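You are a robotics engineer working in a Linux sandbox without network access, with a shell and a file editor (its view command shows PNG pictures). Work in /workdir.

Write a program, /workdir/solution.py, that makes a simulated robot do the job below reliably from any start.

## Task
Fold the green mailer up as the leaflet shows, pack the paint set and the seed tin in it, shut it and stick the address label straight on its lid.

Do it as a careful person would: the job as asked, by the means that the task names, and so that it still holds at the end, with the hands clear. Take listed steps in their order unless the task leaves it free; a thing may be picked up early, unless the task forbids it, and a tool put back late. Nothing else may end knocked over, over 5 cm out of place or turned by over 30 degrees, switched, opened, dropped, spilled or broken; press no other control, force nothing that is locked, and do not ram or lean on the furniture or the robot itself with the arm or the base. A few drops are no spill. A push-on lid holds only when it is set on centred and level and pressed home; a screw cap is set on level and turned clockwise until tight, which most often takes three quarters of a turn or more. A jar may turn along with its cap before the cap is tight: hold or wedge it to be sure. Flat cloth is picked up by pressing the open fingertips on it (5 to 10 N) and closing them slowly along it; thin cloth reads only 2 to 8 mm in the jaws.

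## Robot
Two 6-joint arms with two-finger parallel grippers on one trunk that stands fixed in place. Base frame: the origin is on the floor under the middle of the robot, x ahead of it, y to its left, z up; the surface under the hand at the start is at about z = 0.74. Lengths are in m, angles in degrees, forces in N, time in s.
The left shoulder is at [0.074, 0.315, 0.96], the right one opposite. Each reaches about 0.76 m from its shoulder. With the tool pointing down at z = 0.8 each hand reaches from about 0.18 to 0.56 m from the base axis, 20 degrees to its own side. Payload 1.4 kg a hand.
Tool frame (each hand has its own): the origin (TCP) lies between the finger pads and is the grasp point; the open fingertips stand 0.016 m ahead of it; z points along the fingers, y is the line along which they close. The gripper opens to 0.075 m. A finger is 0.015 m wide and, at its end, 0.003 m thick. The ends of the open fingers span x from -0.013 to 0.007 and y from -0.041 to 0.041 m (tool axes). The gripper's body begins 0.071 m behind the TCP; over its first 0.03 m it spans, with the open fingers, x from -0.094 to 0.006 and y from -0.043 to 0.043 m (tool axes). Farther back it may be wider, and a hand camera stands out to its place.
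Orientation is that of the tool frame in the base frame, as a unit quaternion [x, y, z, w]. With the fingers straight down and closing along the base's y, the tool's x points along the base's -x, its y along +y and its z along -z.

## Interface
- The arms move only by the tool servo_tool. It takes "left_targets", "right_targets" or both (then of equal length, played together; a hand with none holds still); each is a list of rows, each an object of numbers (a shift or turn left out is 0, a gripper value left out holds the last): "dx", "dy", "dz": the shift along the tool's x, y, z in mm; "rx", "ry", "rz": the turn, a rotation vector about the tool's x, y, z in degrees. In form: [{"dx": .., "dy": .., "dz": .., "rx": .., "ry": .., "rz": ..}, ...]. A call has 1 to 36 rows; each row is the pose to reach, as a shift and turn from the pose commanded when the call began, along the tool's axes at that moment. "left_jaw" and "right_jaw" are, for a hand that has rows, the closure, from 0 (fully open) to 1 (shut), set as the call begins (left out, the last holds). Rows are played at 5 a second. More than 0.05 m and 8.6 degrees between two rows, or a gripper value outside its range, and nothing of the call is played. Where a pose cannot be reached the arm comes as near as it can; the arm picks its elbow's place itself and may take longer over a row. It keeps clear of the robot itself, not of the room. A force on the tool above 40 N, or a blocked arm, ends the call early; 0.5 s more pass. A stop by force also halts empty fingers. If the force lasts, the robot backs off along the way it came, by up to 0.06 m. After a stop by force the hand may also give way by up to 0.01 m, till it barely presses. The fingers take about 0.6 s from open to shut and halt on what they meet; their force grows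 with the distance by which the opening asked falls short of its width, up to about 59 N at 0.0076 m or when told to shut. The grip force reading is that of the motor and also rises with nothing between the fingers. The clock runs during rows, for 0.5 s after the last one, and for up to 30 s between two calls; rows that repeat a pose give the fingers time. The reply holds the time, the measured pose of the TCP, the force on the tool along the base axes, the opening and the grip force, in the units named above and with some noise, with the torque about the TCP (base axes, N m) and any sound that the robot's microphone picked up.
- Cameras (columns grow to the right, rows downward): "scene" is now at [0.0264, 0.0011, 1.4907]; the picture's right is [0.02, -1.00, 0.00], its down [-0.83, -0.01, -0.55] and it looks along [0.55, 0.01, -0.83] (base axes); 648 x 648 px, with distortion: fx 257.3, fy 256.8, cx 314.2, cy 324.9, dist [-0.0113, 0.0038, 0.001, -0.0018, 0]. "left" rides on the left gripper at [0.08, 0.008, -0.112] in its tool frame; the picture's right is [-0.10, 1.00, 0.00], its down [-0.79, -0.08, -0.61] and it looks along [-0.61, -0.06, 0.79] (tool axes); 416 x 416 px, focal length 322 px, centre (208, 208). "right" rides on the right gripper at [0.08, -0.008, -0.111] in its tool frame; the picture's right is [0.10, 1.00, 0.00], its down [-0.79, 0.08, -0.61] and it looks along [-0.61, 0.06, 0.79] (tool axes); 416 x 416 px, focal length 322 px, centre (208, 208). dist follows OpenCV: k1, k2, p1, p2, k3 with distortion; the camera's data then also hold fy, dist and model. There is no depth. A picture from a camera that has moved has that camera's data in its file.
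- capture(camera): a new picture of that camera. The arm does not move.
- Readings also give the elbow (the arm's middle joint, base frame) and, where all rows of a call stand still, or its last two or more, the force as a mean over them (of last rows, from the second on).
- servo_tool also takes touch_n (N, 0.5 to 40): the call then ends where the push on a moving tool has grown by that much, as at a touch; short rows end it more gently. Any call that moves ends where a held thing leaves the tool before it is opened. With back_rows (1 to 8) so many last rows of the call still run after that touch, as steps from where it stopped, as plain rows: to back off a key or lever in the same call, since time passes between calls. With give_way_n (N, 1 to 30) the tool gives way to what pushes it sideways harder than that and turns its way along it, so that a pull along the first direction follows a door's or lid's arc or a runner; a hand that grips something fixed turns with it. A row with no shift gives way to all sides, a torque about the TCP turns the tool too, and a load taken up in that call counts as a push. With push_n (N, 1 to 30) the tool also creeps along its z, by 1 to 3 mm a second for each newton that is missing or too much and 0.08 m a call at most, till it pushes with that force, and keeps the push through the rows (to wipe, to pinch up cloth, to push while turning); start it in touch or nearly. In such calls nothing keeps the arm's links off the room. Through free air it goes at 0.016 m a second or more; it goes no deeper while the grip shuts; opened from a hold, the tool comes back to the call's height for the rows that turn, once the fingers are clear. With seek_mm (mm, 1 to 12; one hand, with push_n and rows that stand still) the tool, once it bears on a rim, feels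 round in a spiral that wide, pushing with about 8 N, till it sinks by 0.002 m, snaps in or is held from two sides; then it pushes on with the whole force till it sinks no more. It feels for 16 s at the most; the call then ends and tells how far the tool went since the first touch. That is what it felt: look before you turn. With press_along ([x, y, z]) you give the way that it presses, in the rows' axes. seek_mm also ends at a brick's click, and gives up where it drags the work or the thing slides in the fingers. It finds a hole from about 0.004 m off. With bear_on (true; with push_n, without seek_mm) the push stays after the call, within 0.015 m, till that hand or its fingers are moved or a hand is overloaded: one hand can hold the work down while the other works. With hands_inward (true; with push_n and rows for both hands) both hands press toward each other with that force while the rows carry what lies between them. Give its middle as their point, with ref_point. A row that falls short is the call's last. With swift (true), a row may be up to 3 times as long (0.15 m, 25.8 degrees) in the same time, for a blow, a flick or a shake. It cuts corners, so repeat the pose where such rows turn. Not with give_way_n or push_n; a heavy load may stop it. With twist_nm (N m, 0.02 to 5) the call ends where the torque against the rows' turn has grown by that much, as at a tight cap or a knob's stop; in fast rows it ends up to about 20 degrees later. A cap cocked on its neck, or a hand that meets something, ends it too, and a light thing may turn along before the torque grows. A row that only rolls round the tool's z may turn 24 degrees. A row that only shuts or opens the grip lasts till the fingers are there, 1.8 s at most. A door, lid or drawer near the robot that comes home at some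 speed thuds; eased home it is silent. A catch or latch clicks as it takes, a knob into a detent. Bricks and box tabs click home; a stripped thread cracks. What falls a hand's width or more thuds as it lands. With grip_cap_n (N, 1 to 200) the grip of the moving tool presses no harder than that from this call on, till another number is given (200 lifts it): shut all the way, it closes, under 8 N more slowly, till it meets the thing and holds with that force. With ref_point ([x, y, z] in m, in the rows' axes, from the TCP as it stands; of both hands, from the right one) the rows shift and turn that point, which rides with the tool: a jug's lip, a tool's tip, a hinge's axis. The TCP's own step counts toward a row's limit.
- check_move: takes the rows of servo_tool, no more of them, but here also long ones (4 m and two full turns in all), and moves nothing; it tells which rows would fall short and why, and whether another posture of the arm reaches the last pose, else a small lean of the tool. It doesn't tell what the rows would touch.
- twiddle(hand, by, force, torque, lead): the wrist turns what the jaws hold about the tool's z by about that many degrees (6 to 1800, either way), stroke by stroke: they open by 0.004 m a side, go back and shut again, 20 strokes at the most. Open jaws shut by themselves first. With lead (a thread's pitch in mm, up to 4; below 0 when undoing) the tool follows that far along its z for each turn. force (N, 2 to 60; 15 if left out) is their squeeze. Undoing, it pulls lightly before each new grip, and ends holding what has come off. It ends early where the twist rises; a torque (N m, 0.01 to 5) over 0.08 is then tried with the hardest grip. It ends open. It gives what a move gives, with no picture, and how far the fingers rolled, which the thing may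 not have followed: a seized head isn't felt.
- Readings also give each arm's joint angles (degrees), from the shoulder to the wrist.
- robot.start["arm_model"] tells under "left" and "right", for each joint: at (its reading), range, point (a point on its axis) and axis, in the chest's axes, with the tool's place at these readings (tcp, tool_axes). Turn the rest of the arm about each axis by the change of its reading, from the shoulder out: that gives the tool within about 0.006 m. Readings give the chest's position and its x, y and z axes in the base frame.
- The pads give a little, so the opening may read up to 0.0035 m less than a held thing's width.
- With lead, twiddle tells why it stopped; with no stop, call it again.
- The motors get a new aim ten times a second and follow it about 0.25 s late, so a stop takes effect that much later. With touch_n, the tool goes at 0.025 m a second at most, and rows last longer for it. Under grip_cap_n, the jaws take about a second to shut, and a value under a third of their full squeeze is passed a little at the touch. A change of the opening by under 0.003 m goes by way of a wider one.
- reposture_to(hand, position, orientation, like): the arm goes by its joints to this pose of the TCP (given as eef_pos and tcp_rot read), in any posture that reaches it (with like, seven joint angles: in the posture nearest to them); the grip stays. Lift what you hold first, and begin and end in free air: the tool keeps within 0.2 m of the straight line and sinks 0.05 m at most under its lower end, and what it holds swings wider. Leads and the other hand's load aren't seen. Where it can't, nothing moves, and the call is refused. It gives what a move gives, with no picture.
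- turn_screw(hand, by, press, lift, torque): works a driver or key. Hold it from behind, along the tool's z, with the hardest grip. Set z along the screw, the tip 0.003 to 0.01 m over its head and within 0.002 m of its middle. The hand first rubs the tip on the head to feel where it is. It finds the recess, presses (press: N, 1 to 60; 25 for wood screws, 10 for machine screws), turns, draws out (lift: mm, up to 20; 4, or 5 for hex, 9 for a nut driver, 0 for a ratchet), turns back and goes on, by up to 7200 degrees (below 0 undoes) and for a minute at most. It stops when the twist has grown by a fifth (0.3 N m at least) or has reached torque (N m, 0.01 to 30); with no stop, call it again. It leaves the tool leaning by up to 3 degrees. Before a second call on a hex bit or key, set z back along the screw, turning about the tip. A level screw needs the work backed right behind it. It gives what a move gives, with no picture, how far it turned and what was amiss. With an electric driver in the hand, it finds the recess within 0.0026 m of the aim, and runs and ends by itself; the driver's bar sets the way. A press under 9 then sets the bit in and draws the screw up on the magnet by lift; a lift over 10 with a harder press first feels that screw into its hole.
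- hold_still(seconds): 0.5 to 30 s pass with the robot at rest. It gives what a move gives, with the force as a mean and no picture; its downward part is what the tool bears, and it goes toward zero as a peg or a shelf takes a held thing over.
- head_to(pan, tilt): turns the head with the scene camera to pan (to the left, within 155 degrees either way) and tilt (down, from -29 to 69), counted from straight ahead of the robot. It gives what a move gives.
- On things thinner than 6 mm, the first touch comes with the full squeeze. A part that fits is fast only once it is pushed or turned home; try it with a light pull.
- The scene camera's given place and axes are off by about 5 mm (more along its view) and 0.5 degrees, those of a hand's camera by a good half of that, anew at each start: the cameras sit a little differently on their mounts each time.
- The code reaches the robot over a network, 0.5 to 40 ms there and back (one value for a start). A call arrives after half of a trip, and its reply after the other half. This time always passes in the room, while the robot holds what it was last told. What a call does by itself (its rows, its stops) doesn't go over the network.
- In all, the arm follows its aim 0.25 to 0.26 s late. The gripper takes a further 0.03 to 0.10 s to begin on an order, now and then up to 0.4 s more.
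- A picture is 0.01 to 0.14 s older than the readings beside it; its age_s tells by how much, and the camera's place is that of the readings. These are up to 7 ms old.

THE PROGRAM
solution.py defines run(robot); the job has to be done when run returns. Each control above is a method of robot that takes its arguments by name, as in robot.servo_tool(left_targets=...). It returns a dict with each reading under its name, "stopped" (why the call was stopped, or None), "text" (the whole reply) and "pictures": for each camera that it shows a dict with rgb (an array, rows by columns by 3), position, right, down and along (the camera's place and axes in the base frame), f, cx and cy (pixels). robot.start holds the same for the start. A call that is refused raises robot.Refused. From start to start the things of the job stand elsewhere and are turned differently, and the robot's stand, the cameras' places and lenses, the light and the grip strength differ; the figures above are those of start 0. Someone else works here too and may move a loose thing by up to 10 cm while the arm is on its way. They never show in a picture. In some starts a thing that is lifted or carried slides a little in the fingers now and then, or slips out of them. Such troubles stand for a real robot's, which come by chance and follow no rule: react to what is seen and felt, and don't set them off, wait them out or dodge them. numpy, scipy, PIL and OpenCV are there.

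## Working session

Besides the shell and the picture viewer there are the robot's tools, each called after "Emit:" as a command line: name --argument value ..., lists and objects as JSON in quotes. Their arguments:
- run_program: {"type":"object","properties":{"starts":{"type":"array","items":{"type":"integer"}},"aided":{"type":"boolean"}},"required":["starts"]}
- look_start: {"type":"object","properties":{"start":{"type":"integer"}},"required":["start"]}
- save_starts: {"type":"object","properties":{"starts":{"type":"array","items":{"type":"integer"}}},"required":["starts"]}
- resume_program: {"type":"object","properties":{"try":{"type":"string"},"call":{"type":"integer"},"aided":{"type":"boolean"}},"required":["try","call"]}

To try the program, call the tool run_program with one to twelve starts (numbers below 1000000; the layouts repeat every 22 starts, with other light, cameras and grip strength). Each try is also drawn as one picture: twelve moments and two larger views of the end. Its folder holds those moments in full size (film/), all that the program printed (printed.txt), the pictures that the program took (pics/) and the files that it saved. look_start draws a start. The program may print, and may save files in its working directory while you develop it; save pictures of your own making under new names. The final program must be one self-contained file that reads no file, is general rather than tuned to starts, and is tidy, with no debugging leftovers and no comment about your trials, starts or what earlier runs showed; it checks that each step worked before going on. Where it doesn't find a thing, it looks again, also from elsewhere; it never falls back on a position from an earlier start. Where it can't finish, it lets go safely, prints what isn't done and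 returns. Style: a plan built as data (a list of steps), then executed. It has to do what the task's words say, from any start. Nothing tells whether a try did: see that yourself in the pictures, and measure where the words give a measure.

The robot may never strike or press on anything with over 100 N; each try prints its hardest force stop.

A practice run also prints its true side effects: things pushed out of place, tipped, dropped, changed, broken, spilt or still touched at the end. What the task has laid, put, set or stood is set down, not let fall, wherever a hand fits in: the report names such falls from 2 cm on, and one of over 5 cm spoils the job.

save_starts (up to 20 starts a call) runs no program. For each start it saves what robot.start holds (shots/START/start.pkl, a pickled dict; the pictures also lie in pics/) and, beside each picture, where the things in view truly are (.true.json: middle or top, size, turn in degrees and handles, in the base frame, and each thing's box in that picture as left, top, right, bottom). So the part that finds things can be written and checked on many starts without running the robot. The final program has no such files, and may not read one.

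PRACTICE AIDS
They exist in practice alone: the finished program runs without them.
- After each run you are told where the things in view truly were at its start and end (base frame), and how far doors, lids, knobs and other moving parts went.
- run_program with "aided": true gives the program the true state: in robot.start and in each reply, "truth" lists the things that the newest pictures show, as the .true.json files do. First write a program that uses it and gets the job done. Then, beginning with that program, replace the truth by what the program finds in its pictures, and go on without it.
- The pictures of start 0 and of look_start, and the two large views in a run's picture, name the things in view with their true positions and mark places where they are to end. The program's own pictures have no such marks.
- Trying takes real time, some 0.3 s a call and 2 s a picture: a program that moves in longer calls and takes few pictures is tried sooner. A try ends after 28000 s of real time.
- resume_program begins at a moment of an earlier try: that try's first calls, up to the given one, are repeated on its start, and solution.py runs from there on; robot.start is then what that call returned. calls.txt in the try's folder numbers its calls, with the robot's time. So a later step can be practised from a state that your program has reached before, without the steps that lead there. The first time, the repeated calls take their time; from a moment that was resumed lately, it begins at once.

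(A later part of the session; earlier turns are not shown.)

Emit:
run_program --starts '[45,46,47,49,51,52,54,55,56,58,60,61]' --aided false

```text
start 45: the program ran to its end; ended at 2496 s after 1574 calls; force stops 0; side effects: none; picture: runs/094_start45/film.png
truly, at the start (base frame, m): green mailer middle [0.535, 0.042, 0.741], turned 44.0 degrees; paint set middle [0.405, 0.361, 0.758], turned 140.0 degrees; green mailer inside top [0.533, 0.045, 0.743], turned 44.0 degrees; seed tin middle [0.463, 0.43, 0.758], turned 140.0 degrees; address label middle [0.437, -0.235, 0.815], turned -120.0 degrees; green mailer left inner wall middle [0.395, -0.091, 0.741], turned to 0.0 degrees (shut 90.0, open 0.0); green mailer left back ear middle [0.392, 0.026, 0.741], turned to 0.0 degrees (shut 90.0, open 0.0); green mailer left lid wing middle [0.339, 0.096, 0.741], turned to 0.0 degrees (shut 90.0, open 0.0); green mailer left wall top middle [0.42, -0.068, 0.741], turned to 0.0 degrees (shut 90.0, open 0.0); green mailer tuck flap middle [0.358, 0.229, 0.741], turned to -0.0 degrees (shut 90.0, open 0.0); green mailer left outer wall middle [0.445, -0.044, 0.741], turned to -0.0 degrees (shut 90.0, open 0.0); green mailer lid middle [0.415, 0.169, 0.741], turned to -0.0 degrees (shut 90.0, open 0.0); gift board middle [0.436, 0.398, 0.744], turned 140.0 degrees; green mailer right lid wing middle [0.491, 0.242, 0.741], turned to 0.0 degrees (shut 90.0, open 0.0); green mailer left front ear middle [0.512, -0.1, 0.741], turned to -0.0 degrees (shut 90.0, open 0.0); green mailer back wall middle [0.475, 0.106, 0.741], turned to -0.0 degrees (shut 90.0, open 0.0)
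truly, at the end (base frame, m): address label middle [0.392, 0.007, 0.804], turned -104.0 degrees; gift board middle [0.435, 0.398, 0.744], turned 140.0 degrees
truly, parts that move: green mailer left inner wall turns from 90 (shut) to 0 (open) degrees: 0 at the start, 0 to 108.5 on the way, 87.3 at the end; green mailer left back ear turns from 90 (shut) to 0 (open) degrees: 0 at the start, -10.5 to 145.5 on the way, 89.5 at the end; green mailer left lid wing turns from 90 (shut) to 0 (open) degrees: 0 at the start, -10.7 to 154.5 on the way, 92.3 at the end; green mailer left wall top turns from 90 (shut) to 0 (open) degrees: 0 at the start, -2.5 to 99.1 on the way, 92 at the end; green mailer tuck flap turns from 90 (shut) to 0 (open) degrees: -0 at the start, -0 to 118 on the way, 87.4 at the end; green mailer left outer wall turns from 90 (shut) to 0 (open) degrees: -0 at the start, -0 to 90.5 on the way, 89.6 at the end; green mailer lid turns from 90 (shut) to 0 (open) degrees: -0 at the start, -3.8 to 92.6 on the way, 92 at the end; green mailer right lid wing turns from 90 (shut) to 0 (open) degrees: 0 at the start, 0 to 152.4 on the way, 90.5 at the end

start 46: the program ran to its end; ended at 2587 s after 1642 calls; force stops 0; side effects: none; picture: runs/094_start46/film.png
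truly, at the start (base frame, m): green mailer middle [0.434, 0.142, 0.741], turned 148.0 degrees; paint set middle [0.6, 0.433, 0.758], turned 150.0 degrees; green mailer inside top [0.432, 0.138, 0.743], turned 148.0 degrees; seed tin middle [0.646, 0.511, 0.758], turned 150.0 degrees; address label middle [0.481, -0.246, 0.815], turned -82.0 degrees; green mailer right inner wall middle [0.269, 0.245, 0.741], turned to -0.0 degrees (shut 90.0, open 0.0); green mailer tuck flap middle [0.297, -0.076, 0.741], turned to -0.0 degrees (shut 90.0, open 0.0); green mailer right wall top middle [0.298, 0.227, 0.741], turned to -0.0 degrees (shut 90.0, open 0.0); green mailer right lid wing middle [0.252, 0.05, 0.741], turned to 0.0 degrees (shut 90.0, open 0.0); green mailer lid middle [0.341, -0.006, 0.741], turned to -0.0 degrees (shut 90.0, open 0.0); green mailer right outer wall middle [0.328, 0.208, 0.741], turned to -0.0 degrees (shut 90.0, open 0.0); green mailer right front ear middle [0.383, 0.276, 0.741], turned to -0.0 degrees (shut 90.0, open 0.0); green mailer back wall middle [0.387, 0.067, 0.741], turned to -0.0 degrees (shut 90.0, open 0.0); green mailer right back ear middle [0.29, 0.129, 0.741], turned to -0.0 degrees (shut 90.0, open 0.0); green mailer left lid wing middle [0.43, -0.062, 0.741], turned to 0.0 degrees (shut 90.0, open 0.0); green mailer front wall middle [0.48, 0.216, 0.741], turned to 0.0 degrees (shut 90.0, open 0.0)
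truly, at the end (base frame, m): address label middle [0.402, -0.028, 0.804], turned -105.0 degrees
truly, parts that move: green mailer right inner wall turns from 90 (shut) to 0 (open) degrees: -0 at the start, -0 to 109.9 on the way, 88 at the end; green mailer tuck flap turns from 90 (shut) to 0 (open) degrees: -0 at the start, -0 to 129 on the way, 88.3 at the end; green mailer right wall top turns from 90 (shut) to 0 (open) degrees: -0 at the start, -2.3 to 98.3 on the way, 91.4 at the end; green mailer right lid wing turns from 90 (shut) to 0 (open) degrees: 0 at the start, -0.9 to 136 on the way, 89 at the end; green mailer lid turns from 90 (shut) to 0 (open) degrees: -0 at the start, -7.8 to 91.3 on the way, 91.2 at the end; green mailer right outer wall turns from 90 (shut) to 0 (open) degrees: -0 at the start, -0.2 to 90.5 on the way, 89.6 at the end; green mailer right front ear turns from 90 (shut) to 0 (open) degrees: -0 at the start, -26.1 to 148.4 on the way, 89.5 at the end; green mailer back wall turns from 90 (shut) to 0 (open) degrees: -0 at the start, -0.1 to 140.8 on the way, 91.2 at the end

start 47: the program ran to its end; ended at 2227 s after 1399 calls; force stops 0; side effects: none; picture: runs/094_start47/film.png
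truly, at the start (base frame, m): green mailer middle [0.366, 0.048, 0.741], turned -79.0 degrees; paint set middle [0.55, 0.301, 0.758], turned 162.0 degrees; green mailer inside top [0.37, 0.048, 0.743], turned -79.0 degrees; seed tin middle [0.579, 0.387, 0.758], turned 162.0 degrees; address label middle [0.45, -0.347, 0.815], turned -81.0 degrees; green mailer right front ear middle [0.304, -0.082, 0.741], turned to -0.0 degrees (shut 90.0, open 0.0); green mailer front wall middle [0.28, 0.03, 0.741], turned to 0.0 degrees (shut 90.0, open 0.0); green mailer right outer wall middle [0.391, -0.075, 0.741], turned to -0.0 degrees (shut 90.0, open 0.0); green mailer right wall top middle [0.398, -0.109, 0.741], turned to 0.0 degrees (shut 90.0, open 0.0); green mailer right inner wall middle [0.404, -0.143, 0.741], turned to 0.0 degrees (shut 90.0, open 0.0); green mailer left front ear middle [0.258, 0.143, 0.741], turned to -0.0 degrees (shut 90.0, open 0.0); green mailer right back ear middle [0.474, -0.048, 0.741], turned to 0.0 degrees (shut 90.0, open 0.0); green mailer back wall middle [0.452, 0.065, 0.741], turned to -0.0 degrees (shut 90.0, open 0.0); green mailer left outer wall middle [0.341, 0.17, 0.741], turned to -0.0 degrees (shut 90.0, open 0.0); green mailer left wall top middle [0.334, 0.204, 0.741], turned to 0.0 degrees (shut 90.0, open 0.0); green mailer left back ear middle [0.428, 0.178, 0.741], turned to 0.0 degrees (shut 90.0, open 0.0)
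truly, at the end (base frame, m): address label middle [0.423, -0.035, 0.804], turned -92.0 degrees; label feeder middle [0.495, -0.34, 0.777], turned -81.0 degrees
truly, parts that move: green mailer right front ear turns from 90 (shut) to 0 (open) degrees: -0 at the start, -9.8 to 145.4 on the way, 89.5 at the end; green mailer front wall turns from 90 (shut) to 0 (open) degrees: 0 at the start, 0 to 139.7 on the way, 84.2 at the end; green mailer right outer wall turns from 90 (shut) to 0 (open) degrees: -0 at the start, -0 to 91.8 on the way, 89.6 at the end; green mailer right wall top turns from 90 (shut) to 0 (open) degrees: 0 at the start, -2.5 to 93.1 on the way, 87.7 at the end; green mailer right inner wall turns from 90 (shut) to 0 (open) degrees: 0 at the start, 0 to 112.4 on the way, 91.6 at the end; green mailer left front ear turns from 90 (shut) to 0 (open) degrees: -0 at the start, -9.8 to 145.1 on the way, 89.5 at the end; green mailer right back ear turns from 90 (shut) to 0 (open) degrees: 0 at the start, -10.4 to 146.4 on the way, 89.5 at the end; green mailer back wall turns from 90 (shut) to 0 (open) degrees: -0 at the start, -0 to 141.1 on the way, 90.2 at the end

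start 49: the program ran to its end; ended at 2409 s after 1647 calls; force stops 0; side effects: none; picture: runs/094_start49/film.png
truly, at the start (base frame, m): green mailer middle [0.527, 0.019, 0.741], turned 76.0 degrees; paint set middle [0.393, 0.315, 0.758], turned 173.0 degrees; green mailer inside top [0.523, 0.02, 0.743], turned 76.0 degrees; seed tin middle [0.404, 0.405, 0.758], turned 173.0 degrees; address label middle [0.418, -0.26, 0.815], turned -98.0 degrees; green mailer left lid wing middle [0.332, -0.04, 0.741], turned to 0.0 degrees (shut 90.0, open 0.0); green mailer right lid wing middle [0.384, 0.164, 0.741], turned to 0.0 degrees (shut 90.0, open 0.0); green mailer left back ear middle [0.415, -0.071, 0.741], turned to 0.0 degrees (shut 90.0, open 0.0); green mailer tuck flap middle [0.278, 0.082, 0.741], turned to -0.0 degrees (shut 90.0, open 0.0); green mailer lid middle [0.358, 0.062, 0.741], turned to -0.0 degrees (shut 90.0, open 0.0); green mailer right back ear middle [0.472, 0.152, 0.741], turned to 0.0 degrees (shut 90.0, open 0.0); gift board middle [0.399, 0.363, 0.744], turned 173.0 degrees; green mailer back wall middle [0.442, 0.041, 0.741], turned to -0.0 degrees (shut 90.0, open 0.0); green mailer left wall top middle [0.488, -0.136, 0.741], turned to 0.0 degrees (shut 90.0, open 0.0); green mailer left outer wall middle [0.496, -0.102, 0.741], turned to -0.0 degrees (shut 90.0, open 0.0); green mailer left inner wall middle [0.479, -0.169, 0.741], turned to 0.0 degrees (shut 90.0, open 0.0)
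truly, at the end (base frame, m): address label middle [0.396, -0.241, 0.777], turned -98.0 degrees; gift board middle [0.399, 0.363, 0.744], turned 173.0 degrees; label feeder middle [0.462, -0.266, 0.777], turned -97.0 degrees
truly, parts that move: green mailer left lid wing turns from 90 (shut) to 0 (open) degrees: 0 at the start, -7.2 to 149.9 on the way, 89 at the end; green mailer right lid wing turns from 90 (shut) to 0 (open) degrees: 0 at the start, 0 to 149.9 on the way, 89.3 at the end; green mailer left back ear turns from 90 (shut) to 0 (open) degrees: 0 at the start, -0.9 to 148.9 on the way, 89.5 at the end; green mailer tuck flap turns from 90 (shut) to 0 (open) degrees: -0 at the start, -0 to 116.7 on the way, 86.6 at the end; green mailer lid turns from 90 (shut) to 0 (open) degrees: -0 at the start, -4.1 to 92.8 on the way, 92.8 at the end; green mailer right back ear turns from 90 (shut) to 0 (open) degrees: 0 at the start, -12.5 to 150 on the way, 89.5 at the end; green mailer back wall turns from 90 (shut) to 0 (open) degrees: -0 at the start, -0.1 to 142.1 on the way, 89.6 at the end; green mailer left wall top turns from 90 (shut) to 0 (open) degrees: 0 at the start, -2.5 to 98.6 on the way, 90 at the end

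start 51: the program ran to its end; ended at 2369 s after 1543 calls; force stops 1, the hardest at 40 N; side effects: none; picture: runs/094_start51/film.png
truly, at the start (base frame, m): green mailer middle [0.519, 0.123, 0.741], turned 151.0 degrees; paint set middle [0.619, 0.454, 0.758], turned 70.0 degrees; green mailer inside top [0.517, 0.119, 0.743], turned 151.0 degrees; seed tin middle [0.704, 0.424, 0.758], turned 70.0 degrees; address label middle [0.479, -0.259, 0.815], turned -108.0 degrees; green mailer right lid wing middle [0.342, 0.021, 0.741], turned to 0.0 degrees (shut 90.0, open 0.0); green mailer tuck flap middle [0.395, -0.102, 0.741], turned to -0.0 degrees (shut 90.0, open 0.0); green mailer lid middle [0.435, -0.03, 0.741], turned to -0.0 degrees (shut 90.0, open 0.0); green mailer right back ear middle [0.377, 0.103, 0.741], turned to 0.0 degrees (shut 90.0, open 0.0); green mailer back wall middle [0.477, 0.046, 0.741], turned to -0.0 degrees (shut 90.0, open 0.0); green mailer right wall top middle [0.38, 0.201, 0.741], turned to 0.0 degrees (shut 90.0, open 0.0); green mailer right outer wall middle [0.41, 0.184, 0.741], turned to -0.0 degrees (shut 90.0, open 0.0); green mailer right inner wall middle [0.35, 0.217, 0.741], turned to 0.0 degrees (shut 90.0, open 0.0); green mailer left lid wing middle [0.527, -0.081, 0.741], turned to 0.0 degrees (shut 90.0, open 0.0); green mailer left back ear middle [0.578, -0.009, 0.741], turned to 0.0 degrees (shut 90.0, open 0.0); label feeder middle [0.522, -0.273, 0.777], turned -108.0 degrees
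truly, at the end (base frame, m): address label middle [0.411, -0.304, 0.74], turned -130.0 degrees
truly, parts that move: green mailer right lid wing turns from 90 (shut) to 0 (open) degrees: 0 at the start, -3.2 to 162 on the way, 95.6 at the end; green mailer tuck flap turns from 90 (shut) to 0 (open) degrees: -0 at the start, -0 to 119.3 on the way, 88.5 at the end; green mailer lid turns from 90 (shut) to 0 (open) degrees: -0 at the start, -6.9 to 91.1 on the way, 91.1 at the end; green mailer right back ear turns from 90 (shut) to 0 (open) degrees: 0 at the start, -10.5 to 135.9 on the way, 89.5 at the end; green mailer back wall turns from 90 (shut) to 0 (open) degrees: -0 at the start, -0 to 141.2 on the way, 91.2 at the end; green mailer right wall top turns from 90 (shut) to 0 (open) degrees: 0 at the start, -2.3 to 96.4 on the way, 92 at the end; green mailer right outer wall turns from 90 (shut) to 0 (open) degrees: -0 at the start, -0 to 90.5 on the way, 89.6 at the end; green mailer right inner wall turns from 90 (shut) to 0 (open) degrees: 0 at the start, 0 to 110.1 on the way, 87.4 at the end

start 52: the program ran to its end; ended at 2286 s after 1439 calls; force stops 0; side effects: none; picture: runs/094_start52/film.png
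truly, at the start (base frame, m): green mailer middle [0.446, 0.103, 0.741], turned -83.0 degrees; paint set middle [0.489, 0.442, 0.758], turned 47.0 degrees; green mailer inside top [0.45, 0.104, 0.743], turned -83.0 degrees; seed tin middle [0.555, 0.381, 0.758], turned 47.0 degrees; address label middle [0.46, -0.293, 0.815], turned -103.0 degrees; green mailer right front ear middle [0.373, -0.021, 0.741], turned to -0.0 degrees (shut 90.0, open 0.0); green mailer front wall middle [0.359, 0.093, 0.741], turned to 0.0 degrees (shut 90.0, open 0.0); green mailer right outer wall middle [0.461, -0.021, 0.741], turned to -0.0 degrees (shut 90.0, open 0.0); green mailer right wall top middle [0.465, -0.055, 0.741], turned to 0.0 degrees (shut 90.0, open 0.0); green mailer right inner wall middle [0.469, -0.089, 0.741], turned to 0.0 degrees (shut 90.0, open 0.0); green mailer left front ear middle [0.346, 0.207, 0.741], turned to -0.0 degrees (shut 90.0, open 0.0); green mailer right back ear middle [0.545, -0.001, 0.741], turned to 0.0 degrees (shut 90.0, open 0.0); green mailer back wall middle [0.533, 0.114, 0.741], turned to -0.0 degrees (shut 90.0, open 0.0); green mailer left outer wall middle [0.431, 0.227, 0.741], turned to -0.0 degrees (shut 90.0, open 0.0); green mailer left wall top middle [0.427, 0.262, 0.741], turned to 0.0 degrees (shut 90.0, open 0.0); green mailer left inner wall middle [0.423, 0.296, 0.741], turned to 0.0 degrees (shut 90.0, open 0.0)
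truly, at the end (base frame, m): address label middle [0.389, -0.037, 0.804], turned -104.0 degrees; gift board middle [0.524, 0.409, 0.744], turned 47.0 degrees; label feeder middle [0.503, -0.303, 0.777], turned -103.0 degrees
truly, parts that move: green mailer right front ear turns from 90 (shut) to 0 (open) degrees: -0 at the start, -14.4 to 150.4 on the way, 89.5 at the end; green mailer front wall turns from 90 (shut) to 0 (open) degrees: 0 at the start, 0 to 141.9 on the way, 86.8 at the end; green mailer right outer wall turns from 90 (shut) to 0 (open) degrees: -0 at the start, -0 to 90.5 on the way, 89.6 at the end; green mailer right wall top turns from 90 (shut) to 0 (open) degrees: 0 at the start, -2.4 to 99 on the way, 91.9 at the end; green mailer right inner wall turns from 90 (shut) to 0 (open) degrees: 0 at the start, 0 to 108.3 on the way, 87.4 at the end; green mailer left front ear turns from 90 (shut) to 0 (open) degrees: -0 at the start, -14.4 to 146.4 on the way, 89.5 at the end; green mailer right back ear turns from 90 (shut) to 0 (open) degrees: 0 at the start, -12.6 to 143.8 on the way, 89.5 at the end; green mailer back wall turns from 90 (shut) to 0 (open) degrees: -0 at the start, -0 to 142.2 on the way, 91.2 at the end

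start 54: the program ran to its end; ended at 2299 s after 1421 calls; force stops 0; side effects: none; picture: runs/094_start54/film.png
truly, at the start (base frame, m): green mailer middle [0.39, -0.076, 0.741], turned -81.0 degrees; paint set middle [0.596, 0.186, 0.758], turned -95.0 degrees; green mailer inside top [0.394, -0.076, 0.743], turned -81.0 degrees; seed tin middle [0.507, 0.194, 0.758], turned -95.0 degrees; address label middle [0.379, -0.408, 0.815], turned -80.0 degrees; green mailer right front ear middle [0.322, -0.203, 0.741], turned to -0.0 degrees (shut 90.0, open 0.0); green mailer front wall middle [0.304, -0.09, 0.741], turned to 0.0 degrees (shut 90.0, open 0.0); green mailer right outer wall middle [0.409, -0.2, 0.741], turned to -0.0 degrees (shut 90.0, open 0.0); green mailer right wall top middle [0.415, -0.234, 0.741], turned to 0.0 degrees (shut 90.0, open 0.0); green mailer right inner wall middle [0.42, -0.268, 0.741], turned to 0.0 degrees (shut 90.0, open 0.0); green mailer left front ear middle [0.287, 0.024, 0.741], turned to -0.0 degrees (shut 90.0, open 0.0); green mailer right back ear middle [0.493, -0.177, 0.741], turned to 0.0 degrees (shut 90.0, open 0.0); green mailer back wall middle [0.477, -0.063, 0.741], turned to -0.0 degrees (shut 90.0, open 0.0); green mailer left outer wall middle [0.371, 0.047, 0.741], turned to -0.0 degrees (shut 90.0, open 0.0); green mailer left wall top middle [0.366, 0.082, 0.741], turned to 0.0 degrees (shut 90.0, open 0.0); label feeder middle [0.424, -0.4, 0.777], turned -80.0 degrees
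truly, at the end (base frame, m): address label middle [0.423, -0.013, 0.804], turned -85.0 degrees; label feeder middle [0.423, -0.4, 0.777], turned -80.0 degrees
truly, parts that move: green mailer right front ear turns from 90 (shut) to 0 (open) degrees: -0 at the start, -11.6 to 149.5 on the way, 89.5 at the end; green mailer front wall turns from 90 (shut) to 0 (open) degrees: 0 at the start, 0 to 140.5 on the way, 86.5 at the end; green mailer right outer wall turns from 90 (shut) to 0 (open) degrees: -0 at the start, -0 to 90.5 on the way, 89.6 at the end; green mailer right wall top turns from 90 (shut) to 0 (open) degrees: 0 at the start, -2.4 to 97.8 on the way, 92.3 at the end; green mailer right inner wall turns from 90 (shut) to 0 (open) degrees: 0 at the start, -0.3 to 109.3 on the way, 87 at the end; green mailer left front ear turns from 90 (shut) to 0 (open) degrees: -0 at the start, -11.6 to 146.5 on the way, 89.5 at the end; green mailer right back ear turns from 90 (shut) to 0 (open) degrees: 0 at the start, -9.6 to 134.2 on the way, 89.5 at the end; green mailer back wall turns from 90 (shut) to 0 (open) degrees: -0 at the start, -0 to 140.8 on the way, 90.1 at the end

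start 55: the program ran to its end; ended at 2231 s after 1413 calls; force stops 0; side effects: none; picture: runs/094_start55/film.png
truly, at the start (base frame, m): green mailer middle [0.482, 0.034, 0.741], turned -64.0 degrees; paint set middle [0.725, 0.391, 0.758], turned -86.0 degrees; green mailer inside top [0.486, 0.036, 0.743], turned -64.0 degrees; seed tin middle [0.636, 0.385, 0.758], turned -86.0 degrees; address label middle [0.471, -0.363, 0.815], turned -80.0 degrees; green mailer front wall middle [0.403, -0.004, 0.741], turned to 0.0 degrees (shut 90.0, open 0.0); green mailer right front ear middle [0.454, -0.107, 0.741], turned to -0.0 degrees (shut 90.0, open 0.0); green mailer left front ear middle [0.355, 0.1, 0.741], turned to -0.0 degrees (shut 90.0, open 0.0); green mailer right outer wall middle [0.536, -0.079, 0.741], turned to -0.0 degrees (shut 90.0, open 0.0); green mailer right wall top middle [0.551, -0.11, 0.741], turned to 0.0 degrees (shut 90.0, open 0.0); green mailer right inner wall middle [0.566, -0.141, 0.741], turned to 0.0 degrees (shut 90.0, open 0.0); green mailer left outer wall middle [0.429, 0.147, 0.741], turned to -0.0 degrees (shut 90.0, open 0.0); green mailer left wall top middle [0.413, 0.178, 0.741], turned to 0.0 degrees (shut 90.0, open 0.0); green mailer back wall middle [0.562, 0.072, 0.741], turned to -0.0 degrees (shut 90.0, open 0.0); green mailer right back ear middle [0.61, -0.032, 0.741], turned to 0.0 degrees (shut 90.0, open 0.0); label feeder middle [0.515, -0.355, 0.777], turned -80.0 degrees
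truly, at the end (base frame, m): address label middle [0.429, -0.03, 0.804], turned -90.0 degrees; label feeder middle [0.515, -0.355, 0.777], turned -80.0 degrees
truly, parts that move: green mailer front wall turns from 90 (shut) to 0 (open) degrees: 0 at the start, 0 to 139.2 on the way, 88.9 at the end; green mailer right front ear turns from 90 (shut) to 0 (open) degrees: -0 at the start, -8.8 to 146.8 on the way, 89.5 at the end; green mailer left front ear turns from 90 (shut) to 0 (open) degrees: -0 at the start, -8.8 to 149.9 on the way, 89.5 at the end; green mailer right outer wall turns from 90 (shut) to 0 (open) degrees: -0 at the start, -0 to 90.5 on the way, 89.6 at the end; green mailer right wall top turns from 90 (shut) to 0 (open) degrees: 0 at the start, -2.3 to 98.1 on the way, 89.7 at the end; green mailer right inner wall turns from 90 (shut) to 0 (open) degrees: 0 at the start, 0 to 110.3 on the way, 89.7 at the end; green mailer left outer wall turns from 90 (shut) to 0 (open) degrees: -0 at the start, -0 to 90.4 on the way, 89.6 at the end; green mailer left wall top turns from 90 (shut) to 0 (open) degrees: 0 at the start, -2 to 99.2 on the way, 90.5 at the end

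start 56: the program ran to its end; ended at 2248 s after 1398 calls; force stops 0; side effects: none; picture: runs/094_start56/film.png
truly, at the start (base frame, m): green mailer middle [0.458, -0.105, 0.741], turned -105.0 degrees; paint set middle [0.491, 0.331, 0.758], turned 38.0 degrees; green mailer inside top [0.462, -0.106, 0.743], turned -105.0 degrees; address label middle [0.543, -0.415, 0.815], turned -82.0 degrees; green mailer right front ear middle [0.344, -0.193, 0.741], turned to -0.0 degrees (shut 90.0, open 0.0); green mailer right outer wall middle [0.425, -0.226, 0.741], turned to -0.0 degrees (shut 90.0, open 0.0); green mailer right wall top middle [0.416, -0.259, 0.741], turned to 0.0 degrees (shut 90.0, open 0.0); green mailer right inner wall middle [0.407, -0.292, 0.741], turned to 0.0 degrees (shut 90.0, open 0.0); green mailer front wall middle [0.373, -0.082, 0.741], turned to 0.0 degrees (shut 90.0, open 0.0); green mailer right back ear middle [0.512, -0.239, 0.741], turned to 0.0 degrees (shut 90.0, open 0.0); green mailer back wall middle [0.543, -0.128, 0.741], turned to -0.0 degrees (shut 90.0, open 0.0); green mailer left front ear middle [0.404, 0.029, 0.741], turned to -0.0 degrees (shut 90.0, open 0.0); green mailer right lid wing middle [0.599, -0.252, 0.741], turned to 0.0 degrees (shut 90.0, open 0.0); green mailer left outer wall middle [0.491, 0.016, 0.741], turned to -0.0 degrees (shut 90.0, open 0.0); green mailer lid middle [0.626, -0.151, 0.741], turned to -0.0 degrees (shut 90.0, open 0.0); green mailer left back ear middle [0.572, -0.017, 0.741], turned to 0.0 degrees (shut 90.0, open 0.0)
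truly, at the end (base frame, m): address label middle [0.41, -0.03, 0.804], turned -98.0 degrees
truly, parts that move: green mailer right front ear turns from 90 (shut) to 0 (open) degrees: -0 at the start, -11.7 to 146 on the way, 89.5 at the end; green mailer right outer wall turns from 90 (shut) to 0 (open) degrees: -0 at the start, -0 to 90.5 on the way, 89.5 at the end; green mailer right wall top turns from 90 (shut) to 0 (open) degrees: 0 at the start, -2.9 to 98.6 on the way, 89.7 at the end; green mailer right inner wall turns from 90 (shut) to 0 (open) degrees: 0 at the start, 0 to 109 on the way, 89.7 at the end; green mailer front wall turns from 90 (shut) to 0 (open) degrees: 0 at the start, 0 to 140.6 on the way, 86.6 at the end; green mailer right back ear turns from 90 (shut) to 0 (open) degrees: 0 at the start, -10.3 to 138.6 on the way, 89.5 at the end; green mailer back wall turns from 90 (shut) to 0 (open) degrees: -0 at the start, -0 to 129.3 on the way, 90.3 at the end; green mailer left front ear turns from 90 (shut) to 0 (open) degrees: -0 at the start, -11.7 to 149.3 on the way, 89.5 at the end

start 58: the program ran to its end; ended at 2270 s after 1469 calls; force stops 0; side effects: none; picture: runs/094_start58/film.png
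truly, at the start (base frame, m): green mailer middle [0.476, 0.049, 0.741], turned -29.0 degrees; paint set middle [0.445, 0.365, 0.758], turned -142.0 degrees; green mailer inside top [0.478, 0.053, 0.743], turned -29.0 degrees; seed tin middle [0.389, 0.436, 0.758], turned -142.0 degrees; address label middle [0.447, -0.346, 0.815], turned -87.0 degrees; green mailer left front ear middle [0.333, 0.03, 0.741], turned to -0.0 degrees (shut 90.0, open 0.0); green mailer front wall middle [0.433, -0.027, 0.741], turned to 0.0 degrees (shut 90.0, open 0.0); green mailer left outer wall middle [0.367, 0.11, 0.741], turned to -0.0 degrees (shut 90.0, open 0.0); green mailer left wall top middle [0.337, 0.128, 0.741], turned to 0.0 degrees (shut 90.0, open 0.0); green mailer left inner wall middle [0.307, 0.144, 0.741], turned to 0.0 degrees (shut 90.0, open 0.0); gift board middle [0.415, 0.403, 0.744], turned -142.0 degrees; green mailer left back ear middle [0.418, 0.181, 0.741], turned to 0.0 degrees (shut 90.0, open 0.0); green mailer right front ear middle [0.534, -0.083, 0.741], turned to -0.0 degrees (shut 90.0, open 0.0); green mailer back wall middle [0.519, 0.126, 0.741], turned to -0.0 degrees (shut 90.0, open 0.0); green mailer right outer wall middle [0.585, -0.012, 0.741], turned to -0.0 degrees (shut 90.0, open 0.0); green mailer right wall top middle [0.615, -0.029, 0.741], turned to 0.0 degrees (shut 90.0, open 0.0)
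truly, at the end (base frame, m): address label middle [0.41, -0.03, 0.804], turned -91.0 degrees; gift board middle [0.415, 0.403, 0.744], turned -142.0 degrees; label feeder middle [0.492, -0.343, 0.777], turned -87.0 degrees
truly, parts that move: green mailer left front ear turns from 90 (shut) to 0 (open) degrees: -0 at the start, -11.2 to 151.7 on the way, 89.5 at the end; green mailer front wall turns from 90 (shut) to 0 (open) degrees: 0 at the start, -0.2 to 140.3 on the way, 88.7 at the end; green mailer left outer wall turns from 90 (shut) to 0 (open) degrees: -0 at the start, -0 to 90.5 on the way, 89.6 at the end; green mailer left wall top turns from 90 (shut) to 0 (open) degrees: 0 at the start, -2.5 to 98.4 on the way, 91.9 at the end; green mailer left inner wall turns from 90 (shut) to 0 (open) degrees: 0 at the start, 0 to 103.9 on the way, 87.4 at the end; green mailer left back ear turns from 90 (shut) to 0 (open) degrees: 0 at the start, -1.1 to 144.2 on the way, 89.5 at the end; green mailer right front ear turns from 90 (shut) to 0 (open) degrees: -0 at the start, -11.2 to 150.3 on the way, 89.5 at the end; green mailer back wall turns from 90 (shut) to 0 (open) degrees: -0 at the start, -0 to 141.3 on the way, 90.5 at the end

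start 60: the program ran to its end; ended at 1869 s after 1151 calls; force stops 2, the hardest at 40 N; side effects: none; picture: runs/094_start60/film.png
truly, at the start (base frame, m): green mailer middle [0.44, 0.021, 0.741], turned -94.0 degrees; paint set middle [0.459, 0.448, 0.758], turned 6.0 degrees; green mailer inside top [0.444, 0.021, 0.743], turned -94.0 degrees; seed tin middle [0.468, 0.358, 0.758], turned 6.0 degrees; address label middle [0.467, -0.293, 0.815], turned -100.0 degrees; green mailer left inner wall middle [0.452, 0.215, 0.741], turned to 0.0 degrees (shut 90.0, open 0.0); green mailer left wall top middle [0.45, 0.181, 0.741], turned to 0.0 degrees (shut 90.0, open 0.0); green mailer left front ear middle [0.36, 0.141, 0.741], turned to -0.0 degrees (shut 90.0, open 0.0); gift board middle [0.464, 0.4, 0.744], turned 6.0 degrees; green mailer left outer wall middle [0.447, 0.146, 0.741], turned to -0.0 degrees (shut 90.0, open 0.0); label feeder middle [0.511, -0.301, 0.777], turned -100.0 degrees; green mailer left back ear middle [0.533, 0.13, 0.741], turned to 0.0 degrees (shut 90.0, open 0.0); green mailer front wall middle [0.352, 0.026, 0.741], turned to 0.0 degrees (shut 90.0, open 0.0); green mailer right inner wall middle [0.428, -0.173, 0.741], turned to 0.0 degrees (shut 90.0, open 0.0); green mailer left lid wing middle [0.621, 0.115, 0.741], turned to 0.0 degrees (shut 90.0, open 0.0); green mailer right wall top middle [0.43, -0.139, 0.741], turned to 0.0 degrees (shut 90.0, open 0.0)
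truly, at the end (base frame, m): green mailer middle [0.405, 0.012, 0.741], turned -94.0 degrees; paint set middle [0.459, 0.448, 0.758], turned 6.0 degrees; green mailer inside top [0.409, 0.012, 0.743], turned -94.0 degrees; seed tin middle [0.468, 0.358, 0.758], turned 6.0 degrees; address label middle [0.467, -0.293, 0.815], turned -100.0 degrees; gift board middle [0.464, 0.4, 0.744], turned 6.0 degrees; label feeder middle [0.511, -0.301, 0.777], turned -100.0 degrees
truly, parts that move: green mailer left inner wall turns from 90 (shut) to 0 (open) degrees: 0 at the start, 0 to 111 on the way, 91.9 at the end; green mailer left wall top turns from 90 (shut) to 0 (open) degrees: 0 at the start, -2.9 to 98.7 on the way, 87.4 at the end; green mailer left front ear turns from 90 (shut) to 0 (open) degrees: -0 at the start, -3 to 145.6 on the way, 89.5 at the end; green mailer left outer wall turns from 90 (shut) to 0 (open) degrees: -0 at the start, -0.1 to 91.3 on the way, 89.6 at the end; green mailer left back ear turns from 90 (shut) to 0 (open) degrees: 0 at the start, -10.7 to 137.6 on the way, 89.5 at the end; green mailer front wall turns from 90 (shut) to 0 (open) degrees: 0 at the start, 0 to 136.5 on the way, 89.4 at the end; green mailer right inner wall turns from 90 (shut) to 0 (open) degrees: 0 at the start, -17.7 to 72.6 on the way, 17.3 at the end; green mailer left lid wing turns from 90 (shut) to 0 (open) degrees: 0 at the start, -0.1 to 57.1 on the way, 10.9 at the end

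start 61: the program ran to its end; ended at 2433 s after 1479 calls; force stops 1, the hardest at 40 N; side effects: none; picture: runs/094_start61/film.png
truly, at the start (base frame, m): green mailer middle [0.429, 0.034, 0.741], turned -88.0 degrees; paint set middle [0.595, 0.414, 0.758], turned -148.0 degrees; green mailer inside top [0.433, 0.034, 0.743], turned -88.0 degrees; seed tin middle [0.547, 0.49, 0.758], turned -148.0 degrees; address label middle [0.476, -0.261, 0.815], turned -81.0 degrees; green mailer left front ear middle [0.338, 0.145, 0.741], turned to -0.0 degrees (shut 90.0, open 0.0); green mailer left inner wall middle [0.421, 0.228, 0.741], turned to 0.0 degrees (shut 90.0, open 0.0); green mailer left wall top middle [0.423, 0.194, 0.741], turned to 0.0 degrees (shut 90.0, open 0.0); green mailer left outer wall middle [0.424, 0.159, 0.741], turned to -0.0 degrees (shut 90.0, open 0.0); green mailer front wall middle [0.342, 0.03, 0.741], turned to 0.0 degrees (shut 90.0, open 0.0); green mailer left back ear middle [0.511, 0.152, 0.741], turned to 0.0 degrees (shut 90.0, open 0.0); label feeder middle [0.521, -0.254, 0.777], turned -81.0 degrees; green mailer back wall middle [0.517, 0.038, 0.741], turned to -0.0 degrees (shut 90.0, open 0.0); green mailer left lid wing middle [0.6, 0.146, 0.741], turned to 0.0 degrees (shut 90.0, open 0.0); green mailer right inner wall middle [0.437, -0.16, 0.741], turned to 0.0 degrees (shut 90.0, open 0.0); green mailer right front ear middle [0.347, -0.084, 0.741], turned to -0.0 degrees (shut 90.0, open 0.0)
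truly, at the end (base frame, m): green mailer middle [0.398, 0.036, 0.741], turned -99.0 degrees; address label middle [0.393, 0.017, 0.804], turned -98.0 degrees
truly, parts that move: green mailer left front ear turns from 90 (shut) to 0 (open) degrees: -0 at the start, -14.4 to 147.3 on the way, 89.5 at the end; green mailer left inner wall turns from 90 (shut) to 0 (open) degrees: 0 at the start, 0 to 110.4 on the way, 87.1 at the end; green mailer left wall top turns from 90 (shut) to 0 (open) degrees: 0 at the start, -1.8 to 98.1 on the way, 92.2 at the end; green mailer left outer wall turns from 90 (shut) to 0 (open) degrees: -0 at the start, -0.1 to 90.6 on the way, 89.6 at the end; green mailer front wall turns from 90 (shut) to 0 (open) degrees: 0 at the start, 0 to 141.9 on the way, 88.4 at the end; green mailer left back ear turns from 90 (shut) to 0 (open) degrees: 0 at the start, -10.6 to 142.4 on the way, 89.5 at the end; green mailer back wall turns from 90 (shut) to 0 (open) degrees: -0 at the start, -0 to 141.2 on the way, 90.3 at the end; green mailer left lid wing turns from 90 (shut) to 0 (open) degrees: 0 at the start, 0 to 147.5 on the way, 89 at the end
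```

```bash
cd /workdir; for r in runs/094_start*/; do echo "# $r" $(tail -8 $r/out.txt | grep -c 'ALL DONE') $(grep -o ' yaw=[-0-9]*' $r/out.txt | tail -1); grep -h 'RETRY\|While\|GAVE\|stop \|CAUGHT\|settle left\|thud' $r/out.txt | cut -c1-170; done; for s in 49 51; do sed -n '/locate_label/,$p' runs/094_start$s/out.txt | cut -c1-160 | head -60; done
```

```text
# runs/094_start45/ 1 yaw=-104
   stop 2367.2 stopped in row 27 (left hand): the arm was blocked (arm near the other arm); the commanded ['look_for', 'travel']
# runs/094_start46/ 1 yaw=-104
== 1022s #596 fold_ear right back wall RETRY
== 2172s #1353 tuck_flap left RETRY
   stop 2203.3 stopped in row 2 (left hand): the held thing left the tool; the commanded pose is now the  ['tuck_flap', 'push_backed']
== 2225s #1404 tuck_flap left RETRY
   stop 2296.0 stopped in row 2 (left hand): the held thing left the tool; the commanded pose is now the  ['tuck_flap', 'push_backed']
# runs/094_start47/ 1 yaw=-92
   stop 1163.4 stopped in row 2 (left hand): the held thing left the tool; the commanded pose is now the  ['perform', 'roll_side']
While trying to pack the seed tin: the seed tin has been moved
== 1442s #875 locate left seed tin RETRY
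== 1448s #878 pack left seed tin RETRY
# runs/094_start49/ 0 yaw=-90
  tow CAUGHT [-126, -21] [191, -1] 1x -> 384 26 -91
   stop 1381.0 stopped in row 2 (left hand): the held thing left the tool; the commanded pose is now the  ['perform', 'roll_side']
While trying to find the label: the label is not on its feeder
== 2320s #1566 locate_label right RETRY
While trying to find the label: the label is not on its feeder
== 2344s #1588 locate_label right RETRY
While trying to find the label: the label is not on its feeder
== 2368s #1610 locate_label right RETRY
While trying to find the label: the label is not on its feeder
GAVE UP find the label
# runs/094_start51/ 0 yaw=-94
== 1390s #853 roll_side left RETRY
   stop 1445.7 stopped in row 3 (right hand): the force on the tool passed its limit at 40 N (the reading ['roll_side', 'squeeze_side']
While trying to find the label: the label is not on its feeder
== 2276s #1462 locate_label right RETRY
While trying to find the label: the label is not on its feeder
== 2301s #1484 locate_label right RETRY
While trying to find the label: the label is not on its feeder
== 2325s #1506 locate_label right RETRY
While trying to find the label: the label is not on its feeder
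GAVE UP find the label
# runs/094_start52/ 1 yaw=-104
== 907s #517 fold_ear right back wall RETRY
# runs/094_start54/ 1 yaw=-85
While trying to raise the right side: right hand would fall short: row 3, 4, 5, 6, 7 (row 3: the arm would meet the other arm; short by 0.009 m and 0.0 degrees; another p
While trying to stick the label on the lid: the label has been moved
== 2123s #1307 locate_label right RETRY
== 2127s #1310 stick_label right RETRY
# runs/094_start55/ 1 yaw=-90
   stop 1913.3 stopped in row 2 (left hand): the held thing left the tool; the commanded pose is now the  ['tuck_flap', 'push_backed']
# runs/094_start56/ 1 yaw=-100
   stop 1943.2 stopped in row 2 (left hand): the held thing left the tool; the commanded pose is now the  ['tuck_flap', 'push_backed']
# runs/094_start58/ 1 yaw=-91
While trying to stick the label on the lid: the label has been moved
== 2089s #1371 locate_label right RETRY
== 2093s #1374 stick_label right RETRY
# runs/094_start60/ 0 yaw=-94
   stop 496.7 stopped in row 2 (right hand): the force on the tool passed its limit at 40 N (the reading ['stroke', 'follow']
== 1209s #709 raise_side left RETRY
   stop 1228.9 stopped in row 3 (left hand): the force on the tool passed its limit at 40 N (the readings ['raise_side', 'follow']
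== 1426s #871 prise_side right RETRY
== 1502s #906 raise_side right RETRY
== 1620s #986 raise_side right RETRY
== 1736s #1063 raise_side right RETRY
GAVE UP raise the right side
# runs/094_start61/ 1 yaw=-99
   stop 376.4 stopped in row 5 (left hand): the force on the tool passed its limit at 40 N (the readings ['perform', 'crease_front']
== 1021s #556 fold_ear right back wall RETRY
== 1461s #838 fold_ear right front wall RETRY
== 2292s #1542 locate_label right 
While trying to find the label: the label is not on its feeder
  at Trouble perform locate_label
2319 #1564  .let_go l[-537,-238,238] e[0,1,0] F[-0.2,0.0,-0.2] w15 
2320 #1566  .let_go r[554,-212,245] e[-1,0,1] F[-0.1,-0.2,-0.6] w75 
  FAILED
== 2320s #1566 locate_label right RETRY
While trying to find the label: the label is not on its feeder
  at Trouble perform locate_label
2344 #1586  .let_go l[-537,-237,238] e[0,1,-1] F[-0.3,0.0,0.3] w30 
2344 #1588  .let_go r[556,-211,243] e[-1,0,1] F[-0.0,-0.2,-0.4] w75 
  FAILED
== 2344s #1588 locate_label right RETRY
While trying to find the label: the label is not on its feeder
  at Trouble perform locate_label
2368 #1608  .let_go l[-538,-236,238] e[0,1,0] F[-0.2,0.1,0.0] w45 
2368 #1610  .let_go r[556,-212,244] e[0,0,0] F[-0.0,-0.0,-0.1] w75 
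  FAILED
== 2368s #1610 locate_label right RETRY
While trying to find the label: the label is not on its feeder
  at Trouble perform locate_label
2391 #1630  .let_go l[-539,-235,238] e[-1,1,0] F[-0.1,0.0,-0.2] w60 
2392 #1632  .let_go r[556,-211,244] e[0,1,0] F[0.1,-0.1,-0.4] w75 
  FAILED
GAVE UP find the label
2393 #1634  .let_go l[-540,-234,238] e[-1,1,0] F[-0.0,-0.0,0.1] w75 
2394 #1636  .let_go r[554,-212,244] e[-1,0,0] F[0.1,-0.0,-0.0] w75 
== 2248s #1438 locate_label right 
While trying to find the label: the label is not on its feeder
  at Trouble perform locate_label
2276 #1460  .let_go l[-526,-231,239] e[1,-3,0] F[0.2,0.2,0.5] w15 
2276 #1462  .let_go r[548,-124,244] e[-1,1,3] F[0.1,-0.3,-2.0] w75 
  FAILED
== 2276s #1462 locate_label right RETRY
While trying to find the label: the label is not on its feeder
  at Trouble perform locate_label
2300 #1482  .let_go l[-524,-234,238] e[1,-2,-1] F[0.0,0.2,0.8] w30 
2301 #1484  .let_go r[551,-128,237] e[0,0,0] F[-0.1,0.1,0.1] w75 
  FAILED
== 2301s #1484 locate_label right RETRY
While trying to find the label: the label is not on its feeder
  at Trouble perform locate_label
2324 #1504  .let_go l[-524,-236,237] e[0,-2,-1] F[0.0,0.2,0.9] w45 
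2325 #1506  .let_go r[550,-129,238] e[0,0,0] F[-0.0,0.0,-0.0] w75 
  FAILED
== 2325s #1506 locate_label right RETRY
While trying to find the label: the label is not on its feeder
  at Trouble perform locate_label
2349 #1526  .let_go l[-524,-237,237] e[0,-1,-1] F[0.1,0.1,0.5] w60 
2350 #1528  .let_go r[550,-127,238] e[0,0,0] F[-0.0,0.0,0.0] w75 
  FAILED
GAVE UP find the label
2351 #1530  .let_go l[-524,-238,236] e[0,-1,0] F[0.0,0.2,0.2] w75 
2352 #1532  .let_go r[550,-127,238] e[0,0,0] F[0.0,-0.0,-0.1] w75 
```

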